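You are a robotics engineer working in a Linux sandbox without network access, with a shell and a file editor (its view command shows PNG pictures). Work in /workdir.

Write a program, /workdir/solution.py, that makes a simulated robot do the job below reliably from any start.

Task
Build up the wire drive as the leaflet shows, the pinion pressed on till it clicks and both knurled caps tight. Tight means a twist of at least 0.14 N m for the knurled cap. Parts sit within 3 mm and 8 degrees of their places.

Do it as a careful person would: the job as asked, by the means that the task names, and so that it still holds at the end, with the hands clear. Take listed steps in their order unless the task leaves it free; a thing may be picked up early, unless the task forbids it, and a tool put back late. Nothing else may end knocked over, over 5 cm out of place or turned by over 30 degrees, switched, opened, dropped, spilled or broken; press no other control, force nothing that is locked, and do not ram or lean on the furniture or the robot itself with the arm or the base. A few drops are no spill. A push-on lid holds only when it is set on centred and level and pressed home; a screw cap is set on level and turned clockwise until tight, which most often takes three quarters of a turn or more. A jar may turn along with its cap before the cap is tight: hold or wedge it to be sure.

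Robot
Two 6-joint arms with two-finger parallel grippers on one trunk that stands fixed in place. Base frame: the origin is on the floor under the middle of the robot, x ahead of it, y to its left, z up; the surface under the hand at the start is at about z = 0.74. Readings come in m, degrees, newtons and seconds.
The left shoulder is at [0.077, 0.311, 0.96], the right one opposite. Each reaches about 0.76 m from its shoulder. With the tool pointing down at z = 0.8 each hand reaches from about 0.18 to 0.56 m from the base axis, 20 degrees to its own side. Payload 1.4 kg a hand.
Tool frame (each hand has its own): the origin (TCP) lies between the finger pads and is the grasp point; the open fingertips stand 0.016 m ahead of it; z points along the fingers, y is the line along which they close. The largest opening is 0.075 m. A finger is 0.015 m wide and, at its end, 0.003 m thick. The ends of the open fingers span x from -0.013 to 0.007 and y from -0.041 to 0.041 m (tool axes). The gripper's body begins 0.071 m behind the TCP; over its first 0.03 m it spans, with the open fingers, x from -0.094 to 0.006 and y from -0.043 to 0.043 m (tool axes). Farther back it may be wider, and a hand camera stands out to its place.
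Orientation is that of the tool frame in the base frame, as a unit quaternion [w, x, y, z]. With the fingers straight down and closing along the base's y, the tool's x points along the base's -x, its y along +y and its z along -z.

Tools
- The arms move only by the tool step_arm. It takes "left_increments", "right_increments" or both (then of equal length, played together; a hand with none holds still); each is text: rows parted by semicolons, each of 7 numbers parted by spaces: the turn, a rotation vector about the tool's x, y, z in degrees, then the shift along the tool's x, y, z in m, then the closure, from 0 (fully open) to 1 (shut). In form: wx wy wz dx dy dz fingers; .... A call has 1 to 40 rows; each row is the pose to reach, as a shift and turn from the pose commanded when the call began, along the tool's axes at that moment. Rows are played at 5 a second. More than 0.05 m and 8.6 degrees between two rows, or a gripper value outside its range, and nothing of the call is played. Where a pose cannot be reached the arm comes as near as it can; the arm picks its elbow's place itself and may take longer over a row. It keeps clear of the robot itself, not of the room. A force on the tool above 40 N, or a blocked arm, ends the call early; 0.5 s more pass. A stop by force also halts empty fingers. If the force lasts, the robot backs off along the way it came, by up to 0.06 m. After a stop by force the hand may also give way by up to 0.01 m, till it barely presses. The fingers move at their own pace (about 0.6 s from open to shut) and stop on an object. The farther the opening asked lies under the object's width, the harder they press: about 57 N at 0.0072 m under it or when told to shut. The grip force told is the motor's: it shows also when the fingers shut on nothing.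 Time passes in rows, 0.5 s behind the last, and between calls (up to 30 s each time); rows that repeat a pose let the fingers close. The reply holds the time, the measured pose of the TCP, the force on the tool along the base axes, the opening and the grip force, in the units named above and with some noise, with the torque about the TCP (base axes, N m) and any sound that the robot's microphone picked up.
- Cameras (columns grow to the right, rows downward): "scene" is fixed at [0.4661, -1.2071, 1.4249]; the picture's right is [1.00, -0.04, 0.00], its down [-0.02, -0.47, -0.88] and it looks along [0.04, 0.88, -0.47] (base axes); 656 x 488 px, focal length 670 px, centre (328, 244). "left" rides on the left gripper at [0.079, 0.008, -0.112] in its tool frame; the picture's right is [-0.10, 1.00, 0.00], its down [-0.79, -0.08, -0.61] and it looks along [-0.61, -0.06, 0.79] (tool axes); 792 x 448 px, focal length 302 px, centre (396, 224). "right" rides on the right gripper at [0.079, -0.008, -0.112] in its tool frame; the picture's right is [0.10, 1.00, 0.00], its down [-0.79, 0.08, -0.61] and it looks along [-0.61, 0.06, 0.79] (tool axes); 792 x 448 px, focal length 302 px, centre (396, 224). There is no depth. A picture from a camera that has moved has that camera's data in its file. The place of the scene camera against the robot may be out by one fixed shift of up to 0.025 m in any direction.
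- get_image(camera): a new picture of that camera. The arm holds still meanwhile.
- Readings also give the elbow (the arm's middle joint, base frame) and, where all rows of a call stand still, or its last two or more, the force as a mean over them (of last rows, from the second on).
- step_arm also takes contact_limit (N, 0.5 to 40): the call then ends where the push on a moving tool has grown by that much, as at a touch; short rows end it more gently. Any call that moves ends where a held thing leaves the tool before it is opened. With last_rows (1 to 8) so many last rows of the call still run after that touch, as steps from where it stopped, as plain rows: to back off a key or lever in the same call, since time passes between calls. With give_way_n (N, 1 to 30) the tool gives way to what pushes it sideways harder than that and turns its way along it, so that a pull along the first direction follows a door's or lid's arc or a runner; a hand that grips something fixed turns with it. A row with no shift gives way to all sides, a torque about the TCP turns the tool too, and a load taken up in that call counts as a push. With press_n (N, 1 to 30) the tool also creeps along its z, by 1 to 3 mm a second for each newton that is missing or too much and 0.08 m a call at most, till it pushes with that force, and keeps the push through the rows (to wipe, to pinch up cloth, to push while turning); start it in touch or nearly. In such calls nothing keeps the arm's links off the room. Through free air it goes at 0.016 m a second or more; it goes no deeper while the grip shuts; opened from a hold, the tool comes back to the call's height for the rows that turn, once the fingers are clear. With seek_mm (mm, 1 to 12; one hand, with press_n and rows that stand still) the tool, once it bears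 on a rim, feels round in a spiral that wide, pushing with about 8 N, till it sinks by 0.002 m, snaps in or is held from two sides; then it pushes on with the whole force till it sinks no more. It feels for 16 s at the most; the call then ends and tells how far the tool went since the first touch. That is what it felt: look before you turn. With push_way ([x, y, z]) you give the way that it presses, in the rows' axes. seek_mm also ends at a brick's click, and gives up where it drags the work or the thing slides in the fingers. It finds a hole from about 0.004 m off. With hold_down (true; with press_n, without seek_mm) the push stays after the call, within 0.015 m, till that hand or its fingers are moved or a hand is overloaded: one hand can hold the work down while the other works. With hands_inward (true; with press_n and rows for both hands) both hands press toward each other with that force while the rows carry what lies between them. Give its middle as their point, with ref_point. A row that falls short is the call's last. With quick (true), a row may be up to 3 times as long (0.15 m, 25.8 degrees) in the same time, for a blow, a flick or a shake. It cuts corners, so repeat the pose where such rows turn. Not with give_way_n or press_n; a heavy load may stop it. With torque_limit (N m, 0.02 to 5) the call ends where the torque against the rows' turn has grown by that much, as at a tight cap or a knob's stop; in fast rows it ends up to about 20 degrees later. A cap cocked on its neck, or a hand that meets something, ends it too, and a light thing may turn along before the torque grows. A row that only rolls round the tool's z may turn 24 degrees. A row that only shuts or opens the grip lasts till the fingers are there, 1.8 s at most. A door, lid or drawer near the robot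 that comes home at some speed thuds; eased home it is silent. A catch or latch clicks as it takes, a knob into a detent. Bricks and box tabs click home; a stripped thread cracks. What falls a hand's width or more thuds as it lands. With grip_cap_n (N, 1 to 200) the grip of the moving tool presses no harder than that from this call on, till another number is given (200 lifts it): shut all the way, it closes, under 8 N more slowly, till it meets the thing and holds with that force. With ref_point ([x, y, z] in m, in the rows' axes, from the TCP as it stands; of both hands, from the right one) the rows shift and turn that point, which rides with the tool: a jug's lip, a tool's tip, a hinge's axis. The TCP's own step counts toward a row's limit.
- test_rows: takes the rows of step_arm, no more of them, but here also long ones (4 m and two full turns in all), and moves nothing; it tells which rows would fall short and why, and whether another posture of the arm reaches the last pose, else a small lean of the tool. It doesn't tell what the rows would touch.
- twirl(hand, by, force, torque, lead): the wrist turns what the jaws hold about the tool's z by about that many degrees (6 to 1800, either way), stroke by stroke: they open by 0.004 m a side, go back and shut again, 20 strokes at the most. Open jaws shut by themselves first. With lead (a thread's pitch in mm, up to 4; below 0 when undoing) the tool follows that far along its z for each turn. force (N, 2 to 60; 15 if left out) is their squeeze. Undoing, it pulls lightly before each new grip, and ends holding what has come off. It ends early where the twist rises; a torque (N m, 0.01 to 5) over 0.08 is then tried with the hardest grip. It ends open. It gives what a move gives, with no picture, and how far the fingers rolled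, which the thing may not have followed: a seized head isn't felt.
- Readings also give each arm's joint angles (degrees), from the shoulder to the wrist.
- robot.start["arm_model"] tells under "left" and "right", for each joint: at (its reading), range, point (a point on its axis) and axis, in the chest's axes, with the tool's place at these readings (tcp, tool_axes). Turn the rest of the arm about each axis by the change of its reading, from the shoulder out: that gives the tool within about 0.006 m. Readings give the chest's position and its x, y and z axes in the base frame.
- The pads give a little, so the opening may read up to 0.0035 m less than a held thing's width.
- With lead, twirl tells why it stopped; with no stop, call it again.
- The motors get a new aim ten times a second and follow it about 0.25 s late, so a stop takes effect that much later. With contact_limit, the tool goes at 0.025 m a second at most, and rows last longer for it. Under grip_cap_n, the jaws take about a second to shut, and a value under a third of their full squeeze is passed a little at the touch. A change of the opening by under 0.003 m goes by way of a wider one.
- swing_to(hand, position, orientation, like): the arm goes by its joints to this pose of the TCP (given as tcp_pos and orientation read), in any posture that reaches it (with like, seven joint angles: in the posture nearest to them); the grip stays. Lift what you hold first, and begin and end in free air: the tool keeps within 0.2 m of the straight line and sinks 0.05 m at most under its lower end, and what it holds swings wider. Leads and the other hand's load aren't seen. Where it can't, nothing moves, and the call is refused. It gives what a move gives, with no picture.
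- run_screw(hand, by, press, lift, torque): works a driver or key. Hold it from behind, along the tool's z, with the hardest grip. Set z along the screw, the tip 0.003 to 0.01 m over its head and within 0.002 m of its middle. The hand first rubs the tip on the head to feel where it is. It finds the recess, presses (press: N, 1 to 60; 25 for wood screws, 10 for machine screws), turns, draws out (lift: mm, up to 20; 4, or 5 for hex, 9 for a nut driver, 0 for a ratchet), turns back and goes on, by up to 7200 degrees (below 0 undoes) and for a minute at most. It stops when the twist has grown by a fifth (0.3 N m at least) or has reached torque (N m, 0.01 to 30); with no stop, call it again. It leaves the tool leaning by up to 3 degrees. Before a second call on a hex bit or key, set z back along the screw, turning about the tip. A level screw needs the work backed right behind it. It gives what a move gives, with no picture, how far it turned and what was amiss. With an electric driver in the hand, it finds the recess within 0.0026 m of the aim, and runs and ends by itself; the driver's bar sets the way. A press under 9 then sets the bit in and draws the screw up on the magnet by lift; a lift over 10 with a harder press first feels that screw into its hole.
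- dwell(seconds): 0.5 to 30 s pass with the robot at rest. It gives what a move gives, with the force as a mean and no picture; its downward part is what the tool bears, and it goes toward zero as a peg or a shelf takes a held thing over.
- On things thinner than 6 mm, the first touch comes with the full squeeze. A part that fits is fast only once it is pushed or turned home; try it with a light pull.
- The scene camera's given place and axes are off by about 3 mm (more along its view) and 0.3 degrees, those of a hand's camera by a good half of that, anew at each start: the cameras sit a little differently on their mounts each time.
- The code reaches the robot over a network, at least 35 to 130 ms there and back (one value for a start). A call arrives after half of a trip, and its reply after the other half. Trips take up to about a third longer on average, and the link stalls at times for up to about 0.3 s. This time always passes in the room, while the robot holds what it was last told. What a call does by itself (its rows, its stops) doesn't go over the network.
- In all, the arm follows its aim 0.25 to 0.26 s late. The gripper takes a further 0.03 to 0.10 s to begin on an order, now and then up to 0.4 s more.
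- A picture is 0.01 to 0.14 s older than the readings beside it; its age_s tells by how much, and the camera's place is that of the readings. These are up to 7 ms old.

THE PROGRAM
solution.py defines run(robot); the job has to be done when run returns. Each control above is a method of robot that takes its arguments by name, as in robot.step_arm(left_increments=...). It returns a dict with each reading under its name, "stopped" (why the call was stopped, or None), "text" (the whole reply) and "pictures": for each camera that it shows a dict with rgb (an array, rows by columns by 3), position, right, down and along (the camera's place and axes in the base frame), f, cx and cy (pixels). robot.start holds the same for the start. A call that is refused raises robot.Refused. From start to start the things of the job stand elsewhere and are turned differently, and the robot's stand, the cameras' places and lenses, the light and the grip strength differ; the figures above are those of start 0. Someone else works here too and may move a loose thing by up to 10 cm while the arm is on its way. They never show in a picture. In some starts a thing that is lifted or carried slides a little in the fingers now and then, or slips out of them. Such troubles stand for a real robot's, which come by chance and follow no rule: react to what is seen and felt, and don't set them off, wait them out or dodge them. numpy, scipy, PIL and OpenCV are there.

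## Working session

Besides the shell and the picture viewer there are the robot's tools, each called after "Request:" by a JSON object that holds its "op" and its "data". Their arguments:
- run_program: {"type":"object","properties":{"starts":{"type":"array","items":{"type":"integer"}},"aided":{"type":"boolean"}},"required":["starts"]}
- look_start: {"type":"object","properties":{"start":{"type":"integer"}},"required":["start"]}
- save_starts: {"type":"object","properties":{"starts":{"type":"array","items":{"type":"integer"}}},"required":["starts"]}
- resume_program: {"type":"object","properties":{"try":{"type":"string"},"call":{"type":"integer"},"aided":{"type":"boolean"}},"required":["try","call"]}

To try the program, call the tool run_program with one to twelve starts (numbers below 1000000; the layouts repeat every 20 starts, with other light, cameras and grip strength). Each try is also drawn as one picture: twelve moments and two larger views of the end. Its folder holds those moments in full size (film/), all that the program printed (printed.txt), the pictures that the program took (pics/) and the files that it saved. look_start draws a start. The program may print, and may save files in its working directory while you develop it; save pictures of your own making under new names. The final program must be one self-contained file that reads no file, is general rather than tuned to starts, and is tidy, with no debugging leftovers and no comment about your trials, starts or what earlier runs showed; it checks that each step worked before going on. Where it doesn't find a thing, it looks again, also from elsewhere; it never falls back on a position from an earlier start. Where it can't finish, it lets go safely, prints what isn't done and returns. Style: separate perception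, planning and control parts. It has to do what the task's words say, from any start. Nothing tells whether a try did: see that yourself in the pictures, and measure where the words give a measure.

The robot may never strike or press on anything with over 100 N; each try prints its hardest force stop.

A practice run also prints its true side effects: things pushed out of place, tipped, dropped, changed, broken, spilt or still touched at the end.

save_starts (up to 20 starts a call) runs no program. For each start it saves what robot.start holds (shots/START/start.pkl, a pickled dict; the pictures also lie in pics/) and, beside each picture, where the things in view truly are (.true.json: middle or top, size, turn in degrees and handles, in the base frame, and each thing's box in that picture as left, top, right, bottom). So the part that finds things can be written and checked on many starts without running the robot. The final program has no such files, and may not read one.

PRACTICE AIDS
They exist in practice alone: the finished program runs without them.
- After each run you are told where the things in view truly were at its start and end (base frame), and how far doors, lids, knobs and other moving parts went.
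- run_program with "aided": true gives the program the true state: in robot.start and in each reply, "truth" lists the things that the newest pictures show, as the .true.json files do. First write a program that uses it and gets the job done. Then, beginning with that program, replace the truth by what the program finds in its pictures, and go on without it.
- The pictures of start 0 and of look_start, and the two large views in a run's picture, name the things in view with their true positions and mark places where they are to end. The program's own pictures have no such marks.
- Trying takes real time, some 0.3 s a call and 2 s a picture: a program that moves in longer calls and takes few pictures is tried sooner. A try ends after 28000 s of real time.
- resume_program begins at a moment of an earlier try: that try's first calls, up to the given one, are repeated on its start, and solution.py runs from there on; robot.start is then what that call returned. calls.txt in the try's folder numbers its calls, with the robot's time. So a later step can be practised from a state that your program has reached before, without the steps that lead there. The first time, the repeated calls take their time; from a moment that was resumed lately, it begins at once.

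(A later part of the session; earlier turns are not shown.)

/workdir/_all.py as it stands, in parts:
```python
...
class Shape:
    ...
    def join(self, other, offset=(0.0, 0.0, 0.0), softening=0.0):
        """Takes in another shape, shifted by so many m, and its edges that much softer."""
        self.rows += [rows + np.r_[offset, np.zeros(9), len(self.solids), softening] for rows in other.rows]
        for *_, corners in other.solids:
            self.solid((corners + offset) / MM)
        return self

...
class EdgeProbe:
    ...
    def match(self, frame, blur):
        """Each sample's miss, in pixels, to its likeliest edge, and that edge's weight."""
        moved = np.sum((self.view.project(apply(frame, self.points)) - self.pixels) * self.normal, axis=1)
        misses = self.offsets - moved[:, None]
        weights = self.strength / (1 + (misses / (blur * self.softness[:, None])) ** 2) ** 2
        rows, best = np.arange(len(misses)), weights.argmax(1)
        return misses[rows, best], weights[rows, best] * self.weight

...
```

```bash
cd /workdir; cat src/c_models.py src/e_find.py
```

```text
# ----------------------------------------------------------------------------
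# Models of the housing, the hand and the parts. The housing's origin lies on
# its plate between the two studs, x to the back and y to the inlet; a part's
# origin lies under its bore or body, with the axes that it has when fitted.
# ----------------------------------------------------------------------------

PLATE_HEIGHT = 68 * MM
HOLDER_HEIGHT = 17.5 * MM
BENCH = -PLATE_HEIGHT
FULL_OPENING = 75 * MM
HOVER = 13 * MM
THREAD_LENGTH, THREAD_PITCH = 5 * MM, 1.25 * MM


def housing_shape():
    front, back, half, thickness, corner = -37.6, 72.7, 107.7, 10.0, 7
    outline = [(x, side * y) for side in (1, -1) for x, y in
               ((front, half - 4), (front + 4, half), (back - 4, half), (back, half - 4))]
    shape = Shape().solid([(x, y, z) for x, y in outline for z in (0, -thickness)])
    for start, end, outward in (((front, corner - half), (front, half - corner), (-1, 0)),
                                ((back, corner - half), (back, half - corner), (1, 0)),
                                ((front + corner, -half), (back - corner, -half), (0, -1)),
                                ((front + corner, half), (back - corner, half), (0, 1))):
        shape.line((*start, -0.3), (*end, -0.3), (*outward, 1), Shape.OUTLINE, 0.3)
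        shape.line((*start, -thickness), (*end, -thickness), (*outward, -1), Shape.OUTLINE, 0.3)
    shape.slot((15.4, 22.2), (-7.2, 7.2), 0).slot((15.5, 22.1), (84.8, 99.2), 0)
    shape.pin(-14, 0, 3.9, 0, 14.9, 2.8, foot=Shape.NOOK)
    for side in (1, -1):
        shape.pin(0, side * 32, 4.9, 0, 23.9, 2.8, foot=Shape.NOOK).pin(0, side * 32, 4, 23.9, 29.7, 2.8, foot=None)
        shape.pin(-10, side * 68, 8, 0, 15, foot=Shape.NOOK, head=None)
        shape.pin(-10, side * 68, 4, 15, 35.6, 2.8, foot=Shape.NOOK)
        shape.pin(52, side * 13, 3.9, 0, 30.6, 2.8, foot=Shape.NOOK)
        shape.mass((front, back), (side * 102, side * 108), (-68, -thickness))
        shape.mass((front, back), (side * 108, side * 128), (-68, -60))
    shape.rod((18.8, -57, 16.7), (18.8, -123.7, 16.7), 2.5, 0.3).mass((8, 30), (-102, -82), (0, 26))
    return shape.mass((-38, 45), (-28, 28), (-62, -thickness)).mass((45, 125), (-27, 27), (-68, -12)).done(20)


def finger_shape(side):
    """One finger, its inner face at y = 0. A section: z, back and front x, inner y, thickness there."""
    sections = ((15.5, -6.6, 5.3, 0, 3, 3), (-12.4, -29.6, 6.3, 0.6, 5, 7.1),
                (-36, -51, 7, 2.2, 8, 16.2), (-57, -75, 7, 2.2, 22, 27))
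    rings = [np.array([(back, side * inner, z), (front, side * inner, z),
                       (back, side * thin, z), (front, side * thick, z)])
             for z, back, front, inner, thin, thick in sections]
    shape = Shape()
    for low, high in zip(rings, rings[1:]):
        shape.solid(np.vstack([low, high]))
        if high[0, 2] > -40:
            shape.line(low[3], high[3], (1, side, 0.3), Shape.OUTLINE)
        if high[0, 2] > -20:
            shape.line(low[0], high[0], (-1, -side, 0.5), Shape.OUTLINE)
            shape.line(low[0], low[1], (0, -side, 1), Shape.OUTLINE).line(low[1], low[3], (1, 0, 1), Shape.OUTLINE)
    return shape.mass((-94, 7), (0, side * 27), (-57, -68)).done(3.5)


HOUSING = housing_shape()
FINGERS = {side: finger_shape(side) for side in (1, -1)}
PALM = Shape().mass((-94, 7), (-55, 55), (-100, -61)).done(7)
CAMERA = [(x, y, z) for x, z in ((96, -98), (61, -124), (76, -144), (111, -117)) for y in (-26, 26)]
WRIST = Shape().pin(-44, 0, 36, -205, -100, head=None, foot=None, sides=False).solid(CAMERA).mass(
    (-10, 80), (-18, 18), (-140, -118)).done(8)
HOLDER = Shape().mass((-17, 17), (-31, 31), (-17.5, 0)).done(20)


def ground_at(point):
    """The height of the plate or the bench, whichever lies under a point."""
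    return BENCH * (HOUSING.gap(np.array([[point[0], point[1], -1 * MM]])) > 0)


def fingers_at(tool, opening):
    return [(shape, tool @ pose((0, side * opening / 2, 0))) for side, shape in FINGERS.items()]


def hand_cloud(opening):
    fingers = [apply(frame, shape.cloud) for shape, frame in fingers_at(np.eye(4), opening)]
    return np.vstack(fingers + [PALM.cloud, WRIST.cloud])


def finger_pair(opening):
    """The outlines of both fingers as one shape, in the tool's frame."""
    shape = Shape().mass((-94, 7), (-55, 55), (-100, -57))
    for side, finger in FINGERS.items():
        shape.rows += [rows + np.r_[0, side * opening / 2, np.zeros(10), 1, 0] for rows in finger.rows]
    return shape.done(50)


def pressure_arm_shape(side):
    def joined(middle):
        return abs(middle[1] - side * 26) < 0.5 or abs(middle[1]) < 6 or middle[0] < -16

    def on_seam(middle):
        return abs(middle[2] - 21) < 0.1

    x, y = -17.6, side * 19.4
    shape = Shape().pin(0, 0, 8.2, 0, 33, 0.3).mark(4.5, top=33, bottom=0)
    shape.pin(x, y, 6.7, 0, 9.2, head=None).pin(x, y, 15, 9.2, 20.7, 0.3)
    shape.pin(x, y, 7.4, 20.7, 33, foot=Shape.NOOK, head=None).ring((x, y, 33), 3.7, Shape.PAINT)
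    shape.prism([(a, side * b) for a, b in ((6.3, 5), (1.6, 26), (-19.3, 26), (-18.7, 12.6), (-6.5, 5.2))],
                22.2, 33, creases=True, bare=joined)
    shape.prism([(a, side * b) for a, b in ((1.6, 26), (-19.3, 26), (-12, 49.8), (-0.4, 49.8))],
                22.2, 33, creases=True, bare=lambda middle: abs(middle[1] - side * 26) < 0.5)
    shape.box((-12, -0.4), sorted((side * 45.7, side * 66.5)), (0, 21), creases=True, bare=on_seam)
    prong = ((66.5, 21), (66.5, 33), (61, 33), (59.1, 30.2), (59.1, 21))
    return shape.block([(a, side * b, z) for a in (-12, -0.4) for b, z in prong], creases=True, bare=on_seam).done()


def guide_shape(half):
    body = Shape().box((-6, 6), (-half, half), (0, 24.6), 1.0)
    for side in (1, -1):
        body.line((side * 5.2, 1 - half, 23.8), (side * 5.2, half - 1, 23.8), (side, 0, 1), Shape.NOOK, softness=3)
        body.line((-5, side * (half - 0.8), 23.8), (5, side * (half - 0.8), 23.8), (0, side, 1), Shape.NOOK, softness=3)
        body.ring((0, side * (half + 0.1), 14.5), 1.1, (0.4, 1.1), axis=np.array([0, side, 0]))
    return body.box((-3, 3), (-6.8, 6.8), (-6.9, 0), bare=lambda middle: middle[2] > -1).done()


def toothed_shape(radius, height):
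    disc = Shape().pin(0, 0, radius, 0, height, head=None, foot=None)
    disc.ring((0, 0, height), radius - 0.1, Shape.OUTLINE, 1)
    return disc.ring((0, 0, 0), radius - 0.1, Shape.OUTLINE, 1, upward=-1)


class Hold:
    """A way to grip a part (mm): the point between the pads, the hand's yaws in the part's frame,
    the width gripped, how much wider the jaws may open, and how the hand may roll about the part's x."""

    def __init__(self, middle, yaws, width, play=16, cost=0.0, rolls=(0,)):
        self.middle, self.yaws, self.cost, self.rolls = np.array(middle) * MM, yaws, cost, rolls
        self.width, self.play = width * MM, play * MM


class Kind:
    """A kind of part. `spots` tells what shows at some points on and around it, `spare_holds` how
    else to grip it once it has fallen, `entry` how far over its seat it meets its pin or slot, `rest`
    how high it stands in its holder, and `swing` which way it turns on its pin to clear the feed roll."""

    def __init__(self, name, shape, spots, holds, spare_holds, entry, is_round=False, is_reversible=False,
                 rest=0.0, swing=0):
        self.name, self.shape, self.holds, self.spare_holds = name, shape, holds, spare_holds
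        self.spots = {stuff: np.array(points) * MM for stuff, points in spots.items()}
        self.is_round, self.is_reversible = is_round, is_reversible
        self.entry, self.rest, self.swing = entry * MM, rest, swing
        self.height = shape.corners[:, 2].max()
        self.yaws = [0] if is_round else range(-90, 90, 6) if rest else range(0, 360, 6)
        self.spins = range(0, 360, 10 if is_round else 180 if rest else 360)

    def spun(self, frame):
        """The poses in which the part looks as it does in this one."""
        return np.array([frame @ level_pose((0, 0, 0), spin) for spin in self.spins])

    def spun_like(self, frame, other):
        """Of the poses in which the part looks as it does in this one, the nearest to the other."""
        wanted = yaw_of(inverse(frame) @ other)
        spin = wanted if self.is_round else min(self.spins, key=lambda spin: abs(wrap(spin - wanted)))
        return frame @ level_pose((0, 0, 0), spin)

    def swung(self, seat, angle=3):
        """The pose on its pin, turned away from the feed roll."""
        return seat @ level_pose((0, 0, 0), angle * self.swing)

    def rolled(self, frame, angle):
        """The pose turned about the x axis through the part's middle."""
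        return turned_about(frame, apply(frame, self.shape.middle), turn(frame[:3, 0] * np.radians(angle)))

    def right_way_up(self, frame):
        return self.rolled(frame, 180) if self.is_reversible and frame[2, 2] < 0 else frame

    def resting_on(self, frame, height):
        return raised(frame, height - apply(frame, self.shape.corners)[:, 2].min())

    def is_laid_out(self, frame):
        """Whether the part stands upright on the bench or in its holder."""
        return lean_of(frame) < 0.1 and abs(frame[2, 3] - BENCH - self.rest) < 0.5 * MM

    def settled(self, frame):
        """A measured pose, made exact if the part seems to stand upright on a level or to touch one."""
        if lean_of(frame) < 5:
            middle = apply(frame, self.shape.middle)
            frame = turned_about(frame, middle, turn(np.cross(frame[:3, 2], UP)))
            if abs(frame[2, 3] - BENCH - self.rest) < 3 * MM:
                return level_pose((*frame[:2, 3], BENCH + self.rest), yaw_of(frame))
        touching = (self.resting_on(frame, height) for height in (BENCH, 0.0))
        return next((other for other in touching if -2.5 * MM < (other - frame)[2, 3] < 5 * MM), frame)


def circle(radius, z, count=8):
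    return [(x, y, z) for x, y, _ in Shape.spokes(UP, count) * radius]


def pressure_arm(name, side):
    steel = [(0, 7, 33), (-6, 12, 33), (-4, 20, 33), (-12, 26, 33), (-4, 30, 33), (-10, 35, 33), (-6, 46, 33),
             (-6, 63, 33), (-27, 19, 21), (-24, 27, 21), (-24, 11, 21), (0, -6, 33)]
    around = [(15, 0), (0, -15), (-16, -8), (-40, 19), (-34, 36), (-20, 50), (-6, 74), (8, 56), (9, 35), (12, 18)]
    spots = {"steel": [(x, side * y, z) for x, y, z in steel], "bench": [(x, side * y, 0) for x, y in around]}
    holds = [Hold((-3.5, side * 21.6, 29.5), [0, 180], 59.7, 3.5, 6),
             Hold((-11, side * 19.4, 29.5), [side * -78, side * 102], 27.5),
             Hold((-8.5, side * 9.4, 29.5), [side * 45, side * -135], 41.8, 12, 5)]
    any_yaw = range(0, 360, 15)
    spare_holds = [Hold((-17.6, side * 19.4, 15), any_yaw, 30, 8), Hold((-12.6, side * 13.9, 15), holds[2].yaws, 49.4),
                   Hold((0, 0, 8), any_yaw, 16.4, 8, 8), Hold((0, 0, 26), any_yaw, 16.4, 8, 8),
                   Hold((-6.2, side * 56.1, 10), [0, 180], 20.8, 8, 10),
                   Hold((-6.2, side * 56.1, 14), [90, -90], 11.6, 8, 10)]
    return Kind(name, pressure_arm_shape(side), spots, holds, spare_holds, 31, swing=-side)


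def guide(name, half, stuff):
    spots = {stuff: [(x, y, z) for x in (-3, 3) for y in (-7, 0, 7) for z in (8, 22)],
             "wood": [(x, y, 0) for x, y in ((-11, -11), (-11, 11), (11, -11), (11, 11), (0, -17), (0, 17))]}
    holds = [Hold((0, 0, 18), [0], 2 * half), Hold((2.5, 0, 20.5), [0], 2 * half, cost=2),
             Hold((0, 0, 18), [90], 12, cost=6)]
    spare_holds = [Hold((x, 0, z), [0], 2 * half, cost=18 - z) for x in (-3.5, 3.5) for z in (8, 18)]
    spare_holds += [Hold((0, y, z), [90], 12, cost=18 - z) for y in (-4, 4) for z in (8, 18)]
    spare_holds += [Hold((0, y, 8.85), [0], 31.5, cost=12, rolls=(90, -90)) for y in (0, 4)]
    return Kind(name, guide_shape(half), spots, holds, spare_holds, 7, rest=HOLDER_HEIGHT)


PINION = Kind("pinion", toothed_shape(14.65, 8.5).pin(0, 0, 9, 8.5, 19.7, foot=None, head=None)
              .mark(8, top=20.85).mark(4.1, bottom=0).done(),
              {"steel": circle(4, 21, 4) + circle(11, 8.5), "bench": circle(21, 0)},
              [Hold((0, 0, 17.5), [0], 18)], [Hold((0, 0, z), [0], 27.5, 14) for z in (2, 4.5)], 14, True)
GEAR = Kind("drive gear", toothed_shape(21.93, 8.9).pin(0, 0, 9.15, 8.9, 22, 1.2, foot=Shape.NOOK)
            .mark(5.05, top=22, bottom=0).done(), {"cream": circle(16, 9, 12), "bench": circle(28, 0)},
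            [Hold((0, 0, 17.5), [0], 18)], [Hold((0, 0, 4.5), [0], 41.5, 14)], 29.5, True)
ROLL = Kind("feed roll", Shape().pin(0, 0, 18.55, -0.3, 12, 1.5).mark(12.8, top=12, bottom=-0.3)
            .mark(15.9, top=12, bottom=-0.3).mark(9.3, top=11.4, bottom=0.3).done(),
            {"orange": circle(14.5, 12, 12), "bench": circle(25, 0)},
            [Hold((0, 0, 8.5), [0], 37, 14)], [], 13, True, is_reversible=True)
CAP = Kind("knurled cap", Shape().pin(0, 0, 13, -0.1, 15.7, 0.2, head=Shape.CREASE, foot=Shape.CREASE)
           .mark(4.1, bottom=0).done(),
           {"black": circle(9, 15, 6) + circle(9, 4, 6), "bench": circle(19, 0)},
           [Hold((0, 0, 11), [0], 26)], [Hold((0, 0, z), [0], 26) for z in (4.5, 7.8)], 7, True)
BLUE_GUIDE, BRASS_GUIDE = guide("blue wire guide", 9.9, "blue"), guide("brass wire guide", 10.9, "brass")
INLET_ARM, OUTLET_ARM = pressure_arm("inlet pressure arm", 1), pressure_arm("outlet pressure arm", -1)
TENSIONER = Kind("tensioner", Shape().pin(0, 0, 8, 0, 21.3, 0.3, head=Shape.CREASE, foot=Shape.CREASE)
                 .mark(4.2, top=21.3, bottom=0).rod((8, 0, 10.7), (64.2, 0, 10.7), 2.9, foot=None, head=None)
                 .rod((64.2, 0, 10.7), (96.4, 0, 10.7), 10.75, 2.5).done(),
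                 {"red": [(x, y, 13) for x in (84, 92) for y in (-5, 5)],
                  "shiny": [(x, 0, 11) for x in (-4, 4, 16, 28, 40, 52)],
                  "bench": [(x, y, 0) for x, y in ((-15, 0), (20, -11), (20, 11), (45, -11), (45, 11), (105, 0))]},
                 [Hold((34, 0, 11), [0, 180], 6), Hold((0, 0, 14), range(-60, 61, 10), 16, cost=8)],
                 [Hold((x, 0, 10.7), [0, 180], 6, 12, rolls=range(-60, 61, 10)) for x in (34, 50)],
                 21, is_reversible=True)

# The leaflet's steps: a kind of part, and where its origin sits on the housing (mm).
STEPS = [(PINION, (-14, 0, 0)), (GEAR, (0, 32, 0)), (GEAR, (0, -32, 0)), (ROLL, (0, 32, 9)), (ROLL, (0, -32, 9)),
         (BLUE_GUIDE, (18.8, 92, 0)), (BRASS_GUIDE, (18.8, 0, 0)), (CAP, (0, 32, 22.6)), (CAP, (0, -32, 22.6)),
         (INLET_ARM, (52, 13, 0)), (OUTLET_ARM, (52, -13, 0)), (TENSIONER, (-10, 68, 15)), (TENSIONER, (-10, -68, 15))]


# ----------------------------------------------------------------------------
# Perception: finding the housing, and finding parts on the bench by their colours
# ----------------------------------------------------------------------------

SEARCH_MIDDLE = (0.52, -0.04, 0.74 + PLATE_HEIGHT)
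WORK_AREA = np.array([(-0.30, -0.56), (0.32, 0.60)])

# Each stuff's brightness, red over green and green over blue, as logarithms
# against those of the bench, and how much they vary.
STUFFS = {
    "bench": ((-0.1, 0.0, 0.0), (0.35, 0.045, 0.045)),
    "steel": ((0.28, 0.15, 0.14), (0.28, 0.05, 0.045)),
    "cream": ((0.44, 0.20, 0.25), (0.22, 0.05, 0.05)),
    "black": ((-0.65, 0.17, 0.16), (0.28, 0.07, 0.07)),
    "orange": ((0.14, 0.60, 0.48), (0.28, 0.17, 0.2)),
    "red": ((0.0, 1.0, 0.19), (0.4, 0.3, 0.09)),
    "brass": ((-0.05, 0.38, 0.85), (0.4, 0.1, 0.17)),
    "wood": ((0.0, 0.41, 0.44), (0.28, 0.055, 0.07)),
    "blue": ((0.0, -0.27, -0.38), (0.35, 0.12, 0.11)),
}
GROUNDS = ("bench", "wood")


def grid(area, step, height):
    xs, ys = (np.arange(low, high, step) for low, high in np.transpose(area))
    return np.c_[np.stack(np.meshgrid(xs, ys), axis=-1).reshape(-1, 2), np.full(len(xs) * len(ys), height)]


def find_housing(view):
    priors = [level_pose((x, y, 0)) for x in (-0.08, 0, 0.08) for y in (-0.08, 0, 0.08)]
    return search_shape(view, HOUSING, priors, spread((25, 25, 10), (3, 3, 7)), 8)


class Palette:
    """How likely each pixel of a view shows each stuff."""

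    def __init__(self, view):
        self.view = view
        logs = np.log(view.image + 8) @ np.float32([[1 / 3, 1, 0], [1 / 3, -1, 1], [1 / 3, 0, -1]])
        ground = grid(WORK_AREA, 0.01, BENCH)
        columns, rows = view.project(ground[view.shows(ground)]).astype(int).T
        samples = logs[rows, columns] if len(rows) > 30 else logs.reshape(-1, 3)
        blueness = -samples[:, 1] - samples[:, 2]
        logs -= np.median(samples[blueness > np.percentile(blueness, 80) - 0.12], axis=0)
        benchlike = np.exp(-0.5 * np.sum((logs / np.float32((0.45, 0.04, 0.04))) ** 2, axis=2))
        light, cover = (cv2.blur(cv2.blur(layer, (45, 45)), (45, 45))
                        for layer in (logs[..., 0] * benchlike, benchlike))
        logs[..., 0] -= light / (cover + 0.05)
        likes = {stuff: np.exp(-0.5 * np.sum(((logs - np.float32(mean)) / np.float32(deviation)) ** 2, axis=2))
                 for stuff, (mean, deviation) in STUFFS.items()}
        total = sum(likes.values()) + 0.004
        self.shares = {stuff: like / total for stuff, like in likes.items()}
        self.shares["shiny"] = np.maximum(self.shares["steel"], 0.6 * (1 - self.shares["bench"] - self.shares["red"]))

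    def share(self, stuff, points):
        return self.view.sample(self.shares[stuff], points)

    def likeness(self, kind, origins, rotation):
        """How well the colours bear out a part of this kind at each origin, from 0 to 1."""
        score = np.ones(len(origins))
        for stuff, spots in kind.spots.items():
            hopeful = score > 0.3
            points = origins[hopeful, None] + spots @ rotation.T
            share = self.share(stuff, points)
            if stuff in GROUNDS:
                share = 0.17 + 0.83 * np.maximum(share, self.share(stuff, points + UP * kind.height))
            score[hopeful] *= 0.1 + 0.9 * share.mean(1)
        return score

    def guesses(self, kind, area, count):
        """The likeliest places within an area, each as a list of upright poses that differ in yaw."""
        stuff, spots = next(iter(kind.spots.items()))
        anchors = grid(area, 2.5 * MM, BENCH + kind.rest + spots[0, 2])
        anchors = anchors[self.share(stuff, anchors) > 0.4]
        anchors = anchors[self.view.shows(anchors) & (np.linalg.norm(anchors - self.view.camera[:3, 3], axis=1) < 0.52)]
        trials = []
        for yaw in kind.yaws:
            origins = anchors - turn_z(yaw) @ spots[0]
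            middles = origins + turn_z(yaw) @ kind.shape.middle
            scores = self.likeness(kind, origins, turn_z(yaw))
            trials.append(np.c_[scores, np.full(len(origins), yaw), origins, middles])
        trials, places = np.vstack(trials), []
        trials = trials[trials[:, 0] > 0.3]
        trials = trials[np.argsort(-trials[:, 0])]
        while len(places) < count and len(trials):
            near = np.linalg.norm(trials[:, 5:] - trials[0, 5:], axis=1) < 20 * MM
            rivals, trials, poses = trials[near], trials[~near], []
            while len(poses) < 5 and len(rivals):
                poses.append(level_pose(rivals[0, 2:5], rivals[0, 1]))
                rivals = rivals[(np.abs(wrap(rivals[:, 1] - rivals[0, 1])) > 10) & (rivals[:, 0] > 0.8 * rivals[0, 0])]
            places.append(poses)
        return places


class Part:
    """A part, with how well the best picture bore it out and from how far that was taken."""

    def __init__(self, kind, frame, score=1.0, distance=0.0):
        self.kind, self.frame, self.score, self.distance = kind, frame, score, distance

    @property
    def middle(self):
        return apply(self.frame, self.kind.shape.middle)

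    @property
    def is_stray(self):
        return not self.kind.is_laid_out(self.frame)

    @property
    def rise(self):
        """How far to lift it before it is carried off."""
        return HOVER + self.kind.entry * (self.middle[2] > BENCH + 22 * MM)

    def is_like(self, other):
        angle = distance_between(self.kind.spun_like(self.frame, other.frame), other.frame)[1]
        return self.kind is other.kind and np.linalg.norm(self.middle - other.middle) < 12 * MM and angle < 20

    def meets(self, other):
        return self.kind.shape.meets(self.frame, other.kind.shape, other.frame)


def sight_part(palette, kind, guesses):
    """The part that a picture may show near one of these poses; its score joins its colours' and its edges'."""
    view, guess = palette.view, guesses[0]
    if kind.rest:
        view = view.behind(HOLDER, guess)
    fit = search_shape(view, kind.shape, guesses, resting_doubt(guess, 3), 2)
    score = fit.score * palette.likeness(kind, fit.frame[None, :3, 3], fit.frame[:3, :3])[0]
    return Part(kind, slid_to(guess, fit.frame), score, distance_between(view.camera, guess)[0])
```

```bash
cd /workdir; cat src/g_plan.py; ls runs/044_start140/pics
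```

```text
# ----------------------------------------------------------------------------
# Planning: what stands where, grips that suit both ends of a part's way,
# and paths around things. All poses are in the housing's frame.
# ----------------------------------------------------------------------------

PAD, FINGERTIP = np.array([0, 0, 11.5 * MM]), np.array([0, 0, 15.5 * MM])
TILTS = (-30, -20, -10, 0, 8, 14, 20, 25, 30, 35, 40, 44, 50, 55)
LEAST_PLAY, STROKE_PLAY = 5 * MM, 14 * MM
RELAY_AREA = np.array([(-0.14, -0.34), (0.05, 0.42)])


class Scene:
    """What is believed to stand where."""

    def __init__(self):
        self.loose, self.fitted, self.holders = [], [], {}

    def loose_of(self, kind):
        return [part for part in self.loose if part.kind is kind]

    def unfitted(self, kind):
        return sum(step[0] is kind for step in STEPS) - sum(part.kind is kind for part in self.fitted)

    def fixtures(self, without=None):
        """The housing, first, with what is fitted to it, as (shape, pose)."""
        return [(HOUSING, np.eye(4))] + [(part.kind.shape, part.frame) for part in self.fitted if part is not without]

    def things(self, without=None):
        holders = [(HOLDER, frame) for frame in self.holders.values()]
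        loose = [(part.kind.shape, part.frame) for part in self.loose if part is not without]
        return self.fixtures(without) + holders + loose

    def landmark(self):
        """The housing as one shape with the round parts on it, which sit most exactly; and all other things."""
        shape, others = Shape().join(HOUSING), self.things()[1 + len(self.fitted):]
        for part in self.fitted:
            if part.kind.is_round:
                shape.join(part.kind.shape, part.frame[:3, 3], 0.5)
            else:
                others.append((part.kind.shape, part.frame))
        return shape.done(20), others

    def add(self, part):
        self.loose.append(part)
        if part.kind.rest and not part.is_stray:
            self.holders[part.kind] = part.frame

    def admit(self, new):
        """Takes in a sighting, unless it is faint or a better one stands against it."""
        kind = new.kind
        if new.score < 0.2 or any(kind.shape.meets(new.frame, *fixture) for fixture in self.fixtures()):
            return
        known = next((part for part in self.loose if part.is_like(new)), None)
        if known:
            if new.score / new.distance > known.score / max(known.distance, 0.2):
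                known.frame, known.distance = new.frame, new.distance
            known.score = max(known.score, new.score)
            self.loose.remove(known)
            self.add(known)
        else:
            rivals = [part for part in self.loose if part.meets(new) or new.meets(part)]
            kin = [part for part in self.loose_of(kind) if part not in rivals]
            if len(kin) >= self.unfitted(kind) and new.score < 0.45:
                rivals.append(min(kin, key=lambda part: part.score))
            if any(part.score >= new.score for part in rivals):
                return
            log('  new', kind.name, '%.2f' % new.score, mm(new.frame[:3, 3]), round(yaw_of(new.frame)), [part.kind.name for part in rivals]) #D
            self.loose = [part for part in self.loose if part not in rivals]
            self.add(new)


class Terrain:
    """The heights of things on a millimetre grid, widened by several margins."""

    MARGINS = (1, 2, 3, 4, 6, 10, 15)
    CORNER = WORK_AREA[0]

    def __init__(self, things):
        heights = np.full(np.round((WORK_AREA[1] - self.CORNER) / MM).astype(int), BENCH, np.float32)
        for shape, frame in things:
            for planes, _, _, corners in shape.solids:
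                cells = (apply(frame, corners)[:, :2] - self.CORNER) / MM
                low, high = (np.clip(edge, 0, heights.shape).astype(int) for edge in (cells.min(0), cells.max(0) + 1))
                normals = planes[:, :3] @ frame[:3, :3].T
                places = (np.moveaxis(np.mgrid[low[0]:high[0], low[1]:high[1]], 0, -1) + 0.5) * MM + self.CORNER
                rises = np.where(np.abs(normals[:, 2]) < 1e-4, 1e-4, normals[:, 2])
                levels = (normals @ frame[:3, 3] - planes[:, 3] - places @ normals[:, :2].T) / rises
                top, bottom = levels[..., rises > 0].min(-1), levels[..., rises < 0].max(-1)
                patch = heights[low[0]:high[0], low[1]:high[1]]
                patch[...] = np.where(top > bottom, np.maximum(patch, top), patch)
        self.things, self.maps, self.highest = things, [], heights.max()
        for growth in np.diff((0,) + self.MARGINS):
            span = np.arange(-growth, growth + 1)
            reach = growth + (0.5 if len(self.maps) % 2 else 0.2)
            heights = cv2.dilate(heights, np.uint8(np.hypot(span, span[:, None]) <= reach))
            self.maps.append(heights)

    def gap(self, points):
        """Roughly how far the points keep from the things themselves, under overhangs too."""
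        return min(shape.gap(apply(inverse(frame), points)) for shape, frame in self.things)

    def clearance(self, frames, cloud, above=np.inf):
        """The widest margin that the cloud keeps at each pose, in m; 0 if none.
        Upward it need keep no more than `above`."""
        frames = np.float32(frames)
        points = frames[:, None, :3, 3] + np.float32(cloud) @ frames[:, :3, :3].transpose(0, 2, 1)
        owner, index = np.nonzero(points[..., 2] < self.highest + self.MARGINS[-1] * MM)
        points = points[owner, index]
        cells = np.clip(((points[:, :2] - self.CORNER) / MM).astype(int), 0, np.array(self.maps[0].shape) - 1)
        result, heights = np.full(len(frames), self.MARGINS[-1] * MM), points[:, 2]
        for level in reversed(range(len(self.MARGINS))):
            near = heights < self.maps[level][cells[:, 0], cells[:, 1]] + min(self.MARGINS[level] * MM, above)
            owner, cells, heights = owner[near], cells[near], heights[near]
            result[owner] = self.MARGINS[level - 1] * MM if level else 0.0
        return result


class Grip:
    """A hold with the hand's yaw, tilt and roll, and so the tool's pose in the part's frame."""

    def __init__(self, hold, yaw, tilt, roll=0):
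        self.yaw, self.tilt = yaw, tilt #D
        rotation = turn((np.radians(roll), 0, 0)) @ tool_rotation(yaw, tilt)
        self.hold, self.tool = hold, pose(hold.middle - rotation @ PAD, rotation)
        self.slant = 180 - lean_of(self.tool)

    def keeps_clear(self, shape):
        """Whether the hand comes in and shuts without meeting the rest of the part."""
        wide, narrow = (hand_cloud(self.hold.width + play) for play in (self.hold.play, 2.5 * MM))
        ways_in = [wide + np.array([x, 0, -12]) * MM for x in (-4, 4)]
        return shape.gap(apply(self.tool, np.vstack([wide, narrow] + ways_in))) > 0.5 * MM

    def leaning(self, angle):
        """The part's pose when it leans by this angle, so that the hand slants that much less."""
        return pose(rotation=turn(np.radians(angle) * unit(np.cross(UP, self.tool[:3, 2]))))


@functools.lru_cache(None)
def usual_grips(kind):
    return [Grip(hold, yaw, tilt) for hold in kind.holds for yaw in hold.yaws for tilt in TILTS]


@functools.lru_cache(None)
def all_grips(kind):
    return [Grip(hold, *angles) for hold in kind.holds + kind.spare_holds
            for angles in itertools.product(hold.yaws, range(-180, 180, 5), hold.rolls)]


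class Move:
    """One hand takes a part with a grip, as if it stood at `source`, and brings it to `target`."""

    def __init__(self, side, grip, source, target, cost):
        self.side, self.grip, self.source, self.target, self.cost = side, grip, source, target, cost


def backed_off(tools, distance):
    """Tool poses drawn back, half along the vertical and half along their fingers."""
    return shifted(tools, distance * unit(UP - tools[..., :3, 2]))


class Planner:
    # The hand's camera and wrist in the tool's frame, and how far they must keep from the robot's axis.
    HINDMOST, TRUNK_RADIUS = np.array([(0.086, 0, -0.121, 1), (-0.044, 0, -0.205, 1)]), 0.21

    def __init__(self, calibration):
        self.calibration, self.failures = calibration, []

    def misgiving(self, side, grip):
        """The extra cost of a grip that is like those of moves which have failed."""
        alike = [move.grip for move in self.failures if move.side == side and move.grip.hold is grip.hold]
        return 5 * sum(distance_between(other.tool, grip.tool)[1] < 12 for other in alike) ** 2

    def postures(self, side, tools):
        """The postures for these tool poses, and the room each leaves: below 0 if out of reach."""
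        angles, reached = self.calibration.readings_for(side, tools)
        hindmost = (self.calibration.housing @ tools @ self.HINDMOST.T)[:, :2]
        reached &= np.linalg.norm(hindmost, axis=1).min(1) > self.TRUNK_RADIUS
        return angles, np.where(reached, self.calibration.chains[side].room(angles), -99.0)

    def strain(self, side, tools, rise):
        """What it costs to work at each pose and to rise from it; infinite if out of reach."""
        costs = np.full(len(tools), np.inf)
        slant = np.degrees(np.arccos(np.clip(-tools[:, 2, 2], -1, 1)))
        hopeful = np.flatnonzero(slant < 65)
        if len(hopeful):
            angles, room = self.postures(side, tools[hopeful])
            good = room >= 2
            hopeful, angles, room = hopeful[good], angles[good], room[good]
        if len(hopeful):
            room = np.minimum(room, self.postures(side, raised(tools[hopeful], rise))[1])
            wrist = np.degrees(np.abs(angles[:, 4:] - (np.pi / 2, 0))) @ (0.05, 0.02)
            costs[hopeful] = np.where(room < 2, np.inf, 0.8 * np.maximum(12 - room, 0) + wrist)
        return costs + 0.1 * slant + 0.3 * np.maximum(slant - 35, 0)

    @staticmethod
    def crowding(tools, opening, terrain):
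        """What it costs to come so near to things; infinite if the hand would touch one."""
        cloud = hand_cloud(opening)
        body = cloud[:, 2] < -25 * MM
        room = terrain.clearance(tools, cloud[body])
        free = room - 2 * MM
        for back in (0, 12 * MM, 25 * MM):
            free = np.minimum(free, terrain.clearance(backed_off(tools, back), cloud[~body], 0.8 * MM))
        costs = 3.0 * np.maximum(4 - free / MM, 0) + 0.4 * np.maximum(10 - room / MM, 0)
        return np.where(free < 0.5 * MM, np.inf, costs)

    def costs(self, side, frames, grips, rise, terrain, play=LEAST_PLAY):
        """The cost of each grip at each pose of a part, as an array of grips by poses."""
        tools = (frames[None] @ np.array([grip.tool for grip in grips])[:, None]).reshape(-1, 4, 4)
        costs = self.strain(side, tools, rise)
        for hold in {grip.hold for grip in grips}:
            chosen = np.repeat([grip.hold is hold for grip in grips], len(frames)) & np.isfinite(costs)
            costs[chosen] += hold.cost / 2 + self.crowding(tools[chosen], hold.width + min(hold.play, play), terrain)
        return costs.reshape(len(grips), len(frames))

    def opening(self, tool, hold, terrain):
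        """How wide to open: so that the fingers keep as far from the part as from its neighbours."""
        for play in np.arange(hold.play, LEAST_PLAY, -2 * MM):
            cloud = hand_cloud(hold.width + play)
            if terrain.clearance(tool[None], cloud[cloud[:, 2] > -45 * MM], 0.0)[0] >= min(play / 2, 3 * MM):
                return hold.width + play
        return hold.width + min(hold.play, LEAST_PLAY)

    def ends(self, kind, frame, rise, terrain, grips):
        """For each hand and grip that suits a part at this pose: the cost, and the pose as spun for it."""
        frames, ends = kind.spun(frame), {}
        for side in self.calibration.chains:
            for grip, costs in zip(grips, self.costs(side, frames, grips, rise, terrain)):
                if np.isfinite(costs.min()):
                    ends[side, grip] = costs.min() + self.misgiving(side, grip), frames[costs.argmin()]
        return ends

    def settings(self, kind, seat, terrain):
        """The ends that suit a part both on its seat and swung aside on its way there."""
        setting = kind.entry + HOVER, terrain, usual_grips(kind)
        ends = self.ends(kind, seat, *setting)
        aside = self.ends(kind, kind.swung(seat), *setting) if kind.swing else ends
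        return {key: (max(cost, aside[key][0]), frame) for key, (cost, frame) in ends.items() if key in aside}

    @staticmethod
    def direct(takings, settings):
        """The cheapest move between two ends, or None."""
        moves = [Move(*key, takings[key][1], settings[key][1], takings[key][0] + settings[key][0])
                 for key in takings if key in settings]
        return min(moves, key=lambda move: move.cost, default=None)

    def shortlist(self, kind, ends):
        """Yields for each hand the few best of these grips, with their costs and poses."""
        for side in self.calibration.chains:
            grips = sorted((grip for hand, grip in ends if hand == side),
                           key=lambda grip: ends[side, grip][0] + 1.5 * max(grip.slant - 45, 0))
            usable = (grip for grip in grips if grip in usual_grips(kind) or grip.keeps_clear(kind.shape))
            for grip in itertools.islice(usable, 4):
                yield (side, grip, *ends[side, grip])

    def relay(self, kind, takings, settings, terrain):
        """The move to a free spot on the bench that makes for the cheapest way on, or None.
        A fallen part that the hand cannot turn upright at once is let go leaning as little as may be,
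        and so that it can be gripped again with the hand slanting the other way."""
        room = grid(np.array([(-0.02, -0.02), (0.021, 0.021)]), 0.005, 0.02)
        spots = [spot for spot in grid(RELAY_AREA, 0.06, BENCH) if terrain.clearance(pose(spot)[None], room)[0] > 0.01]
        yaws = range(0, 360, 20)
        places = np.array([level_pose(spot, yaw) for spot in spots for yaw in yaws])

        def costs_at(side, grip, lean=0.0, height=0.0):
            frames = places @ kind.resting_on(grip.leaning(lean), height)
            cramped = terrain.clearance(frames, kind.shape.cloud, -1 * MM) < 11 * MM
            return frames, np.where(cramped, np.inf, self.costs(side, frames, [grip], HOVER, terrain)[0])

        onward, moves = np.full(len(places), 70.0), []
        for side, grip, cost, _ in self.shortlist(kind, settings):
            onward = np.minimum(onward, cost + costs_at(side, grip)[1])
        alike = onward.reshape(len(spots), min(len(kind.spins), len(yaws)), -1)
        onward = np.broadcast_to(alike.min(1, keepdims=True), alike.shape).ravel()
        for side, grip, cost, source in self.shortlist(kind, takings):
            for lean in np.unique(np.maximum(grip.slant - np.r_[0, 15, 30:56:5], 0).round()):
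                frames, costs = costs_at(side, grip, lean)
                if np.isfinite(costs.min()):
                    costs += cost + 20 * np.linalg.norm(frames[:, :3, 3] - source[:3, 3], axis=1)
                    regrip = np.minimum(costs_at(side, grip, grip.slant + 42, 40 * MM)[1], 60)
                    costs += 80 + 2 * lean + regrip if lean else onward
                    moves.append(Move(side, grip, source, frames[costs.argmin()], costs.min()))
                    break
        return min((move for move in moves if np.isfinite(move.cost)), key=lambda move: move.cost, default=None)

    @staticmethod
    def shoves():
        """Yields ways to slide a part: the heading of its far side, the shift, the fingertip's offset
        to the side and its depth, and rotations of the tool. The fingers either lie flat across the part,
        which reaches farthest, or stand steeply behind it."""
        for heading, veer, offset in itertools.product(range(-100, 101, 4), (-20, 0, 20), (-5 * MM, 0, 5 * MM)):
            flat = [tool_rotation(heading, tilt) @ turn_z(roll) for tilt in (45, 52, 58, 63) for roll in (-90, 90)]
            for length in (60 * MM, 85 * MM):
                yield heading, turn_z(heading + veer) @ (-length, 0, 0), offset, 0.0, flat
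        steep = [tool_rotation(yaw, tilt) @ turn_z(roll)
                 for yaw in range(-120, 121, 30) for tilt in (15, 35) for roll in (-90, 0, 90)]
        for heading, length in itertools.product(range(-180, 180, 12), (35 * MM, 60 * MM)):
            yield heading, turn_z(heading) @ (-length, 0, 0), 0.0, 5 * MM, steep

    def shove(self, part, terrain):
        """How to slide out a part that no grip suits: the hand, the tool's pose with its shut fingers
        just beyond the part's upper edge, and the shift; or None. It is not pushed behind the housing,
        and off the plate only as a last resort."""
        body = apply(part.frame, part.kind.shape.cloud)
        crown = body[body[:, 2] > body[:, 2].max() - 2 * MM]
        middle, shares, options = np.r_[crown[:, :2].mean(0), body[:, 2].max()], np.linspace(0, 1, 5), []

        def shadow(point):
            return max(135 * MM - abs(point[1]), 0) * (point[0] > 70 * MM)

        @functools.lru_cache(None)
        def hindrance(*shift):
            gaps = np.array([terrain.gap(body + share * np.array(shift)) for share in shares])
            end = middle + shift
            if (gaps.min() < min(gaps[0] - 1.5 * MM, 2 * MM) or shadow(end) > shadow(middle)
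                    or end[0] > max(middle[0] + 12 * MM, 60 * MM)):
                return np.inf
            room = terrain.clearance(pose(shift)[None], body, -1 * MM)[0] + np.minimum(gaps, 30 * MM).mean()
            return 50 * (end[2] > 0 > ground_at(end)) + (0.3 * shadow(end) - room) / MM

        for heading, shift, offset, depth, rotations in self.shoves():
            awkwardness = hindrance(*shift) + (0.1 * abs(shift @ turn_z(heading)[:, 1]) + 0.4 * abs(offset)) / MM
            if np.isinf(awkwardness):
                continue
            ahead, aside, _ = ((crown - middle) @ turn_z(heading)).T
            tip = middle + turn_z(heading) @ (ahead[np.abs(aside) < 7 * MM].max(initial=0) + 9 * MM, offset, 0)
            tools = np.array([pose(tip + share * shift - r @ FINGERTIP, r) for r in rotations for share in shares])
            crowding = np.maximum(4 - terrain.clearance(raised(tools, -depth), hand_cloud(0.0), 0.8 * MM) / MM, 0)
            for side in self.calibration.chains:
                costs = self.strain(side, tools, HOVER) + np.where(crowding < 3.5, 6 * crowding, np.inf)
                for tool, way in zip(tools[::len(shares)], costs.reshape(len(rotations), -1)):
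                    options.append((way.mean() + awkwardness, side, tool, shift))
        best = min(options, key=lambda option: option[0], default=[np.inf])
        return best[1:] if np.isfinite(best[0]) else None

    def stroke(self, cap, terrain):
        """The longest clockwise turn of a cap about its axis: the hand, the tool's pose at the start,
        and the angle; or None. The elbow stays well bent, since a stretched arm wanders."""
        frames = np.array([cap @ level_pose((0, 0, 0), -spin) for spin in range(0, 720, 6)])
        grips, strokes = usual_grips(CAP), []
        for side in self.calibration.chains:
            one_round = self.costs(side, frames[:60], grips, HOVER, terrain, STROKE_PLAY)
            for grip, costs in zip(grips, np.tile(one_round, 2)):
                postures = self.postures(side, frames @ grip.tool)[0]
                good = np.r_[np.abs(np.diff(postures, axis=0)).max(1) < 0.2, False] & (costs < 12)
                good &= postures[:, Chain.ELBOW] > np.radians(50)
                for first in np.flatnonzero(good[:60]):
                    count = min(np.argmin(good[first:]), 26)
                    if count > 6:
                        cost = costs[first:first + count].mean() - count
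                        strokes.append((cost, side, frames[first] @ grip.tool, 6 * (count - 1)))
        return min(strokes, key=lambda stroke: stroke[0])[1:] if strokes else None

    def lifted(self, side, tool, height):
        """The posture with the tool raised, and drawn toward the shoulder if its reach calls for it."""
        shoulder = apply(inverse(self.calibration.housing), self.calibration.chains[side].shoulder)
        inward = unit((shoulder - tool[:3, 3]) * (1, 1, 0))
        tools = [shifted(tool, UP * height + inward * pull) for pull in np.arange(0, 0.15, 0.01)]
        angles, room = self.postures(side, tools)
        return angles[np.argmax(room >= 0)] if np.any(room >= 0) else None

    def route(self, side, angles, goal, cloud, terrain):
        """Postures that lead to the goal, clear of the terrain and no higher than need be; or None."""
        (last,), (room,) = self.postures(side, [goal])
        if room < -6:
            return None
        ends = np.array([self.calibration.tools(side, angles), goal])
        snug = terrain.clearance(ends, cloud)

        def is_clear(first, second):
            steps = np.linspace(first, second, 2 + int(np.degrees(np.abs(second - first).max()) / 1.5))
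            tools = self.calibration.tools(side, steps)
            away = np.linalg.norm(tools[:, None, :3, 3] - ends[:, :3, 3], axis=2)
            needed = np.minimum((snug - 2.5 * MM + 0.12 * away).min(1), 14 * MM)
            return np.all(terrain.clearance(tools, cloud) >= needed)

        def ways_up(tool, posture):
            """For each height, a posture that can be reached straight up or else veering to a side."""
            yield 0.0, posture
            for rise in (0.02, 0.045, 0.08, 0.12, 0.17, 0.23):
                for veer in np.vstack([np.zeros(3), Shape.spokes(UP, 8) * 0.35 * rise]):
                    via = self.lifted(side, shifted(tool, veer), rise)
                    if via is not None and is_clear(posture, via):
                        yield rise, via
                        break

        firsts, seconds = dict(ways_up(ends[0], angles)), dict(ways_up(goal, last))
        for up, down in sorted(itertools.product(firsts, seconds), key=sum):
            if is_clear(firsts[up], seconds[down]):
                return np.array([firsts[up], seconds[down], last])
        return None


060_right.json
060_right.png
062_right.json
062_right.png
063_scene.json
063_scene.png
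```

```bash
cd /workdir; for d in runs/04[0-3]_*; do case $d in *140) continue;; esac; grep -H "^EXAMINE" $d/log.txt | sed 's/runs\///;s/\/log.txt:EXAMINE//;s/ call.*//' | awk '{print}' ; done | python3 -c "
import sys,re
for l in sys.stdin:
    m=re.match(r'(\S+) (.*?) \[(.*?)\] (\d) \[(.*?)\]( \[(.*?)\] lean (\S+))?',l)
    ms=[int(x) for x in m[5].split(',') if x.strip()]
    print(m[1],m[2],m[4],max(ms,default=0),' '.join(m[7].split()) if m[7] else '',m[8])
"
```

```text
040_start102 outlet pressure arm 3 227 107.2 -246.6 -53.6 0.4
040_start105 pinion 3 -15 -59.5 22.7 14.6 126.6
040_start105 pinion 1 16 195.8 -56.5 -49.5 42.1
040_start105 pinion 0 0  None
040_start105 pinion 3 -24 -22.9 123.4 7.2 107.0
040_start105 pinion 3 0  None
040_start105 pinion 0 0  None
040_start105 pinion 3 -23 -62.9 15.4 14.8 129.7
040_start105 pinion 3 14 -143.3 215.5 -53.9 20.5
040_start105 pinion 3 -21 -44.3 9.1 19. 70.3
040_start105 pinion 3 14 90.6 76.2 -58.3 6.7
040_start105 pinion 3 -34 -49.6 -38.9 22. 67.9
040_start105 pinion 3 0 156.3 -190. -53.9 51.7
040_start105 pinion 1 16 196.2 -54. -51.1 44.7
040_start105 pinion 3 19 140.1 -243.6 -57.4 44.2
040_start105 pinion 3 -35 -50.1 -45.1 28.9 75.6
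040_start105 pinion 3 31 141.8 -243.2 -58.4 48.6
040_start105 pinion 0 0  None
040_start105 pinion 3 26 156.1 -190.9 -50.5 48.3
040_start105 pinion 2 24 166. -94.4 -39.5 36.6
040_start105 pinion 3 34 129.8 -233.8 -44.5 46.2
040_start105 pinion 3 -26 -47.4 -35.2 17.5 68.5
040_start105 pinion 3 7 152.9 -246.6 -68.4 45.4
040_start105 pinion 1 21 181.2 -97.6 -50.2 44.1
040_start105 pinion 3 24 140.4 -244.2 -58.7 45.7
040_start105 pinion 3 -40 -50.6 -44.8 30.3 75.3
040_start105 pinion 3 43 137.5 -243. -54.7 43.6
040_start105 pinion 3 36 136.9 -218.8 -41.4 46.7
041_start106 inlet pressure arm 2 181 190.3 -159.4 -57.2 0.7
041_start106 inlet pressure arm 3 308 -78. -67.5 -51.6 0.3
041_start107 feed roll 3 150 36. 146.2 -61.6 0.2
041_start108 feed roll 3 198 -87. 62. -62.2 1.8
042_start109 drive gear 3 154 -56.3 131.4 -57.3 0.1
042_start109 drive gear 3 156 -56.4 131.4 -57.4 0.3
042_start110 inlet pressure arm 3 269 32. -214.5 -49.6 48.7
042_start110 inlet pressure arm 3 291 -120.2 -132.6 -50.9 0.7
042_start114 tensioner 3 160 81.7 -289.8 -61.4 76.7
042_start114 tensioner 3 238 -54.5 -352. -56. 0.3
042_start115 inlet pressure arm 2 169 131.3 -102.6 -51.7 0.2
042_start118 drive gear 3 118 -89.3 228.7 -55.2 0.6
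042_start123 inlet pressure arm 3 307 72.5 -209.7 -52.7 0.4
043_start130 tensioner 3 184 43.2 -233.2 -55.1 73.5
043_start130 tensioner 3 192 81.3 -265.7 -58.6 0.5
043_start139 tensioner 3 143 21.5 -294.6 -54.4 1.5
043_start141 feed roll 1 21 201.5 -39.3 -59.4 43.9
043_start141 feed roll 3 198 50.3 178.4 -62. 0.1
043_start145 pinion 3 69 78.1 149.9 -56.3 107.4
043_start145 pinion 3 -19 82.1 -10. 12. 85.6
043_start145 pinion 3 45 87.2 195.7 -58.8 4.2
043_start145 tensioner 3 146 4.7 -313.2 -54.7 16.4
```

```bash
cd /workdir; for r in 043_start130 043_start138; do echo == $r; awk '/^STEP/{buf=""} {buf=buf"\n"$0} /does not go onto/{print buf; getline; exit}' runs/$r/log.txt | grep -E "^STEP|entered|down|TROUBLE|LIMIT" | cut -c1-170; grep -A200 "does not go onto" runs/$r/log.txt | grep -E "^STEP|entered|down" | head -4 | cut -c1-170; done; grep -B8 "fell short of" runs/043_start145/log.txt | cut -c1-330
```

```text
== 043_start130
STEP feed roll left hold 0 0 50 leans 0 0 yaws -40 -30 from [ 96.3 131.2 -68. ] to [  0. -32.   9.] cost 32 call 121 t=186 cpu=35
  entered [0.8 -0.0 11.7|0.2 0.3 -0.1]
  entered [1.0 -0.1 10.8|-0.3 -0.4 -0.2]
  entered [0.2 -1.3 12.1|-0.1 -0.6 0.0]
  entered [3.1 -0.3 12.9|-0.8 -0.7 0.1]
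  entered [3.3 -0.2 12.9|-1.6 -1.7 0.1]
  entered [2.6 -2.8 13.1|-0.9 -1.3 0.0]
  entered [1.6 -2.9 13.4|-1.5 -2.1 0.2]
  entered [3.9 -0.2 12.8|-1.1 -1.0 0.1]
TROUBLE the part does not go onto its seat call 186 t=256 cpu=42
STEP feed roll left hold 0 0 35 leans 0 0 yaws -50 -40 from [ 99.  133.3 -68. ] to [  0. -32.   9.] cost 17 call 194 t=267 cpu=43
STEP feed roll left hold 0 0 40 leans 0 0 yaws -80 -40 from [ 90.  139.3 -68. ] to [  0. -32.   9.] cost 30 call 196 t=270 cpu=45
  entered [-1.0 0.7 9.5|0.0 0.0 -0.2]
  down [0.3 -0.4 0.2|-0.2 -0.3 -0.3]
== 043_start138
STEP blue wire guide right hold 0 0 35 leans 0 0 yaws 1 0 from [ -29.5 -244.2  -50.5] to [18.8 92.   0. ] cost 11 call 138 t=219 cpu=37
  entered [0.8 0.6 7.2|0.3 0.0 -0.1]
  entered [0.3 0.6 7.1|0.3 0.2 -0.1]
  entered [-0.7 -0.2 5.2|0.1 0.1 -0.2]
  entered [0.3 0.8 7.3|-0.0 0.0 0.1]
  entered [-0.3 0.5 7.0|-0.1 -0.1 0.0]
  entered [-0.3 -0.7 7.4|0.1 -0.1 -0.2]
  entered [-1.4 -0.2 5.1|0.1 -0.1 -0.0]
  entered [4.7 1.4 8.2|0.3 -1.0 0.1]
TROUBLE the part does not go onto its seat call 203 t=296 cpu=45
  entered [0.5 0.1 6.4|-0.1 0.2 -0.0]
  entered [-1.1 -0.8 3.0|-0.3 0.4 -0.1]
  down [-0.4 -1.5 0.3|-0.3 0.4 -0.2]
STEP blue wire guide right hold 1 0 35 leans 0 0 yaws 0 0 from [ -30.4 -246.   -50.5] to [18.8 92.   0. ] cost 11 call 222 t=319 cpu=46
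    r rows 7  miss [0.5 2.6 1.4] F [3.6 0.5 3. ] T [-6. 18. 54.] gap 24.9 
    r rows 1  miss [-0.1  2.5  0.3] F [1.4 0.8 0.1] T [0. 0. 1.] gap 40.0 right hand out of reach, approached as far as the arm can: row 1 (row 1: the arm can't take that pose from this posture; short by 0.0 m and 3.0 degrees)
    r rows 6  miss [ 0.3 -0.3 -3. ] F [ 0.3  0.4 -1.5] T [ 2. -1. -3.] gap 40.0 
  housing 0.79 749 [0.8 -1.0 1.1|0.4 -0.3 0.1]
  pic 92 call 323 t=608 cpu=94
  inspect 0.79 0.80 86 [0.0 -0.3 0.0|-0.0 0.2 -0.0] [-0.2 -1.0 0.4|-0.5 0.8 -0.3] 
STEP knurled cap left hold 0 0 40 leans 0 0 yaws 0 -40 from [187.1 349.2 -68. ] to [  0.  -32.   22.6] cost 11 call 323 t=608 cpu=94
    r rows 21  miss [ 18.9 -14.5 -11.2] F [ 1.4 -0.5 -0.6] T [ 1. -5. -1.] gap 40.0 
TROUBLE the arm fell short of its aim call 324 t=613 cpu=94
```

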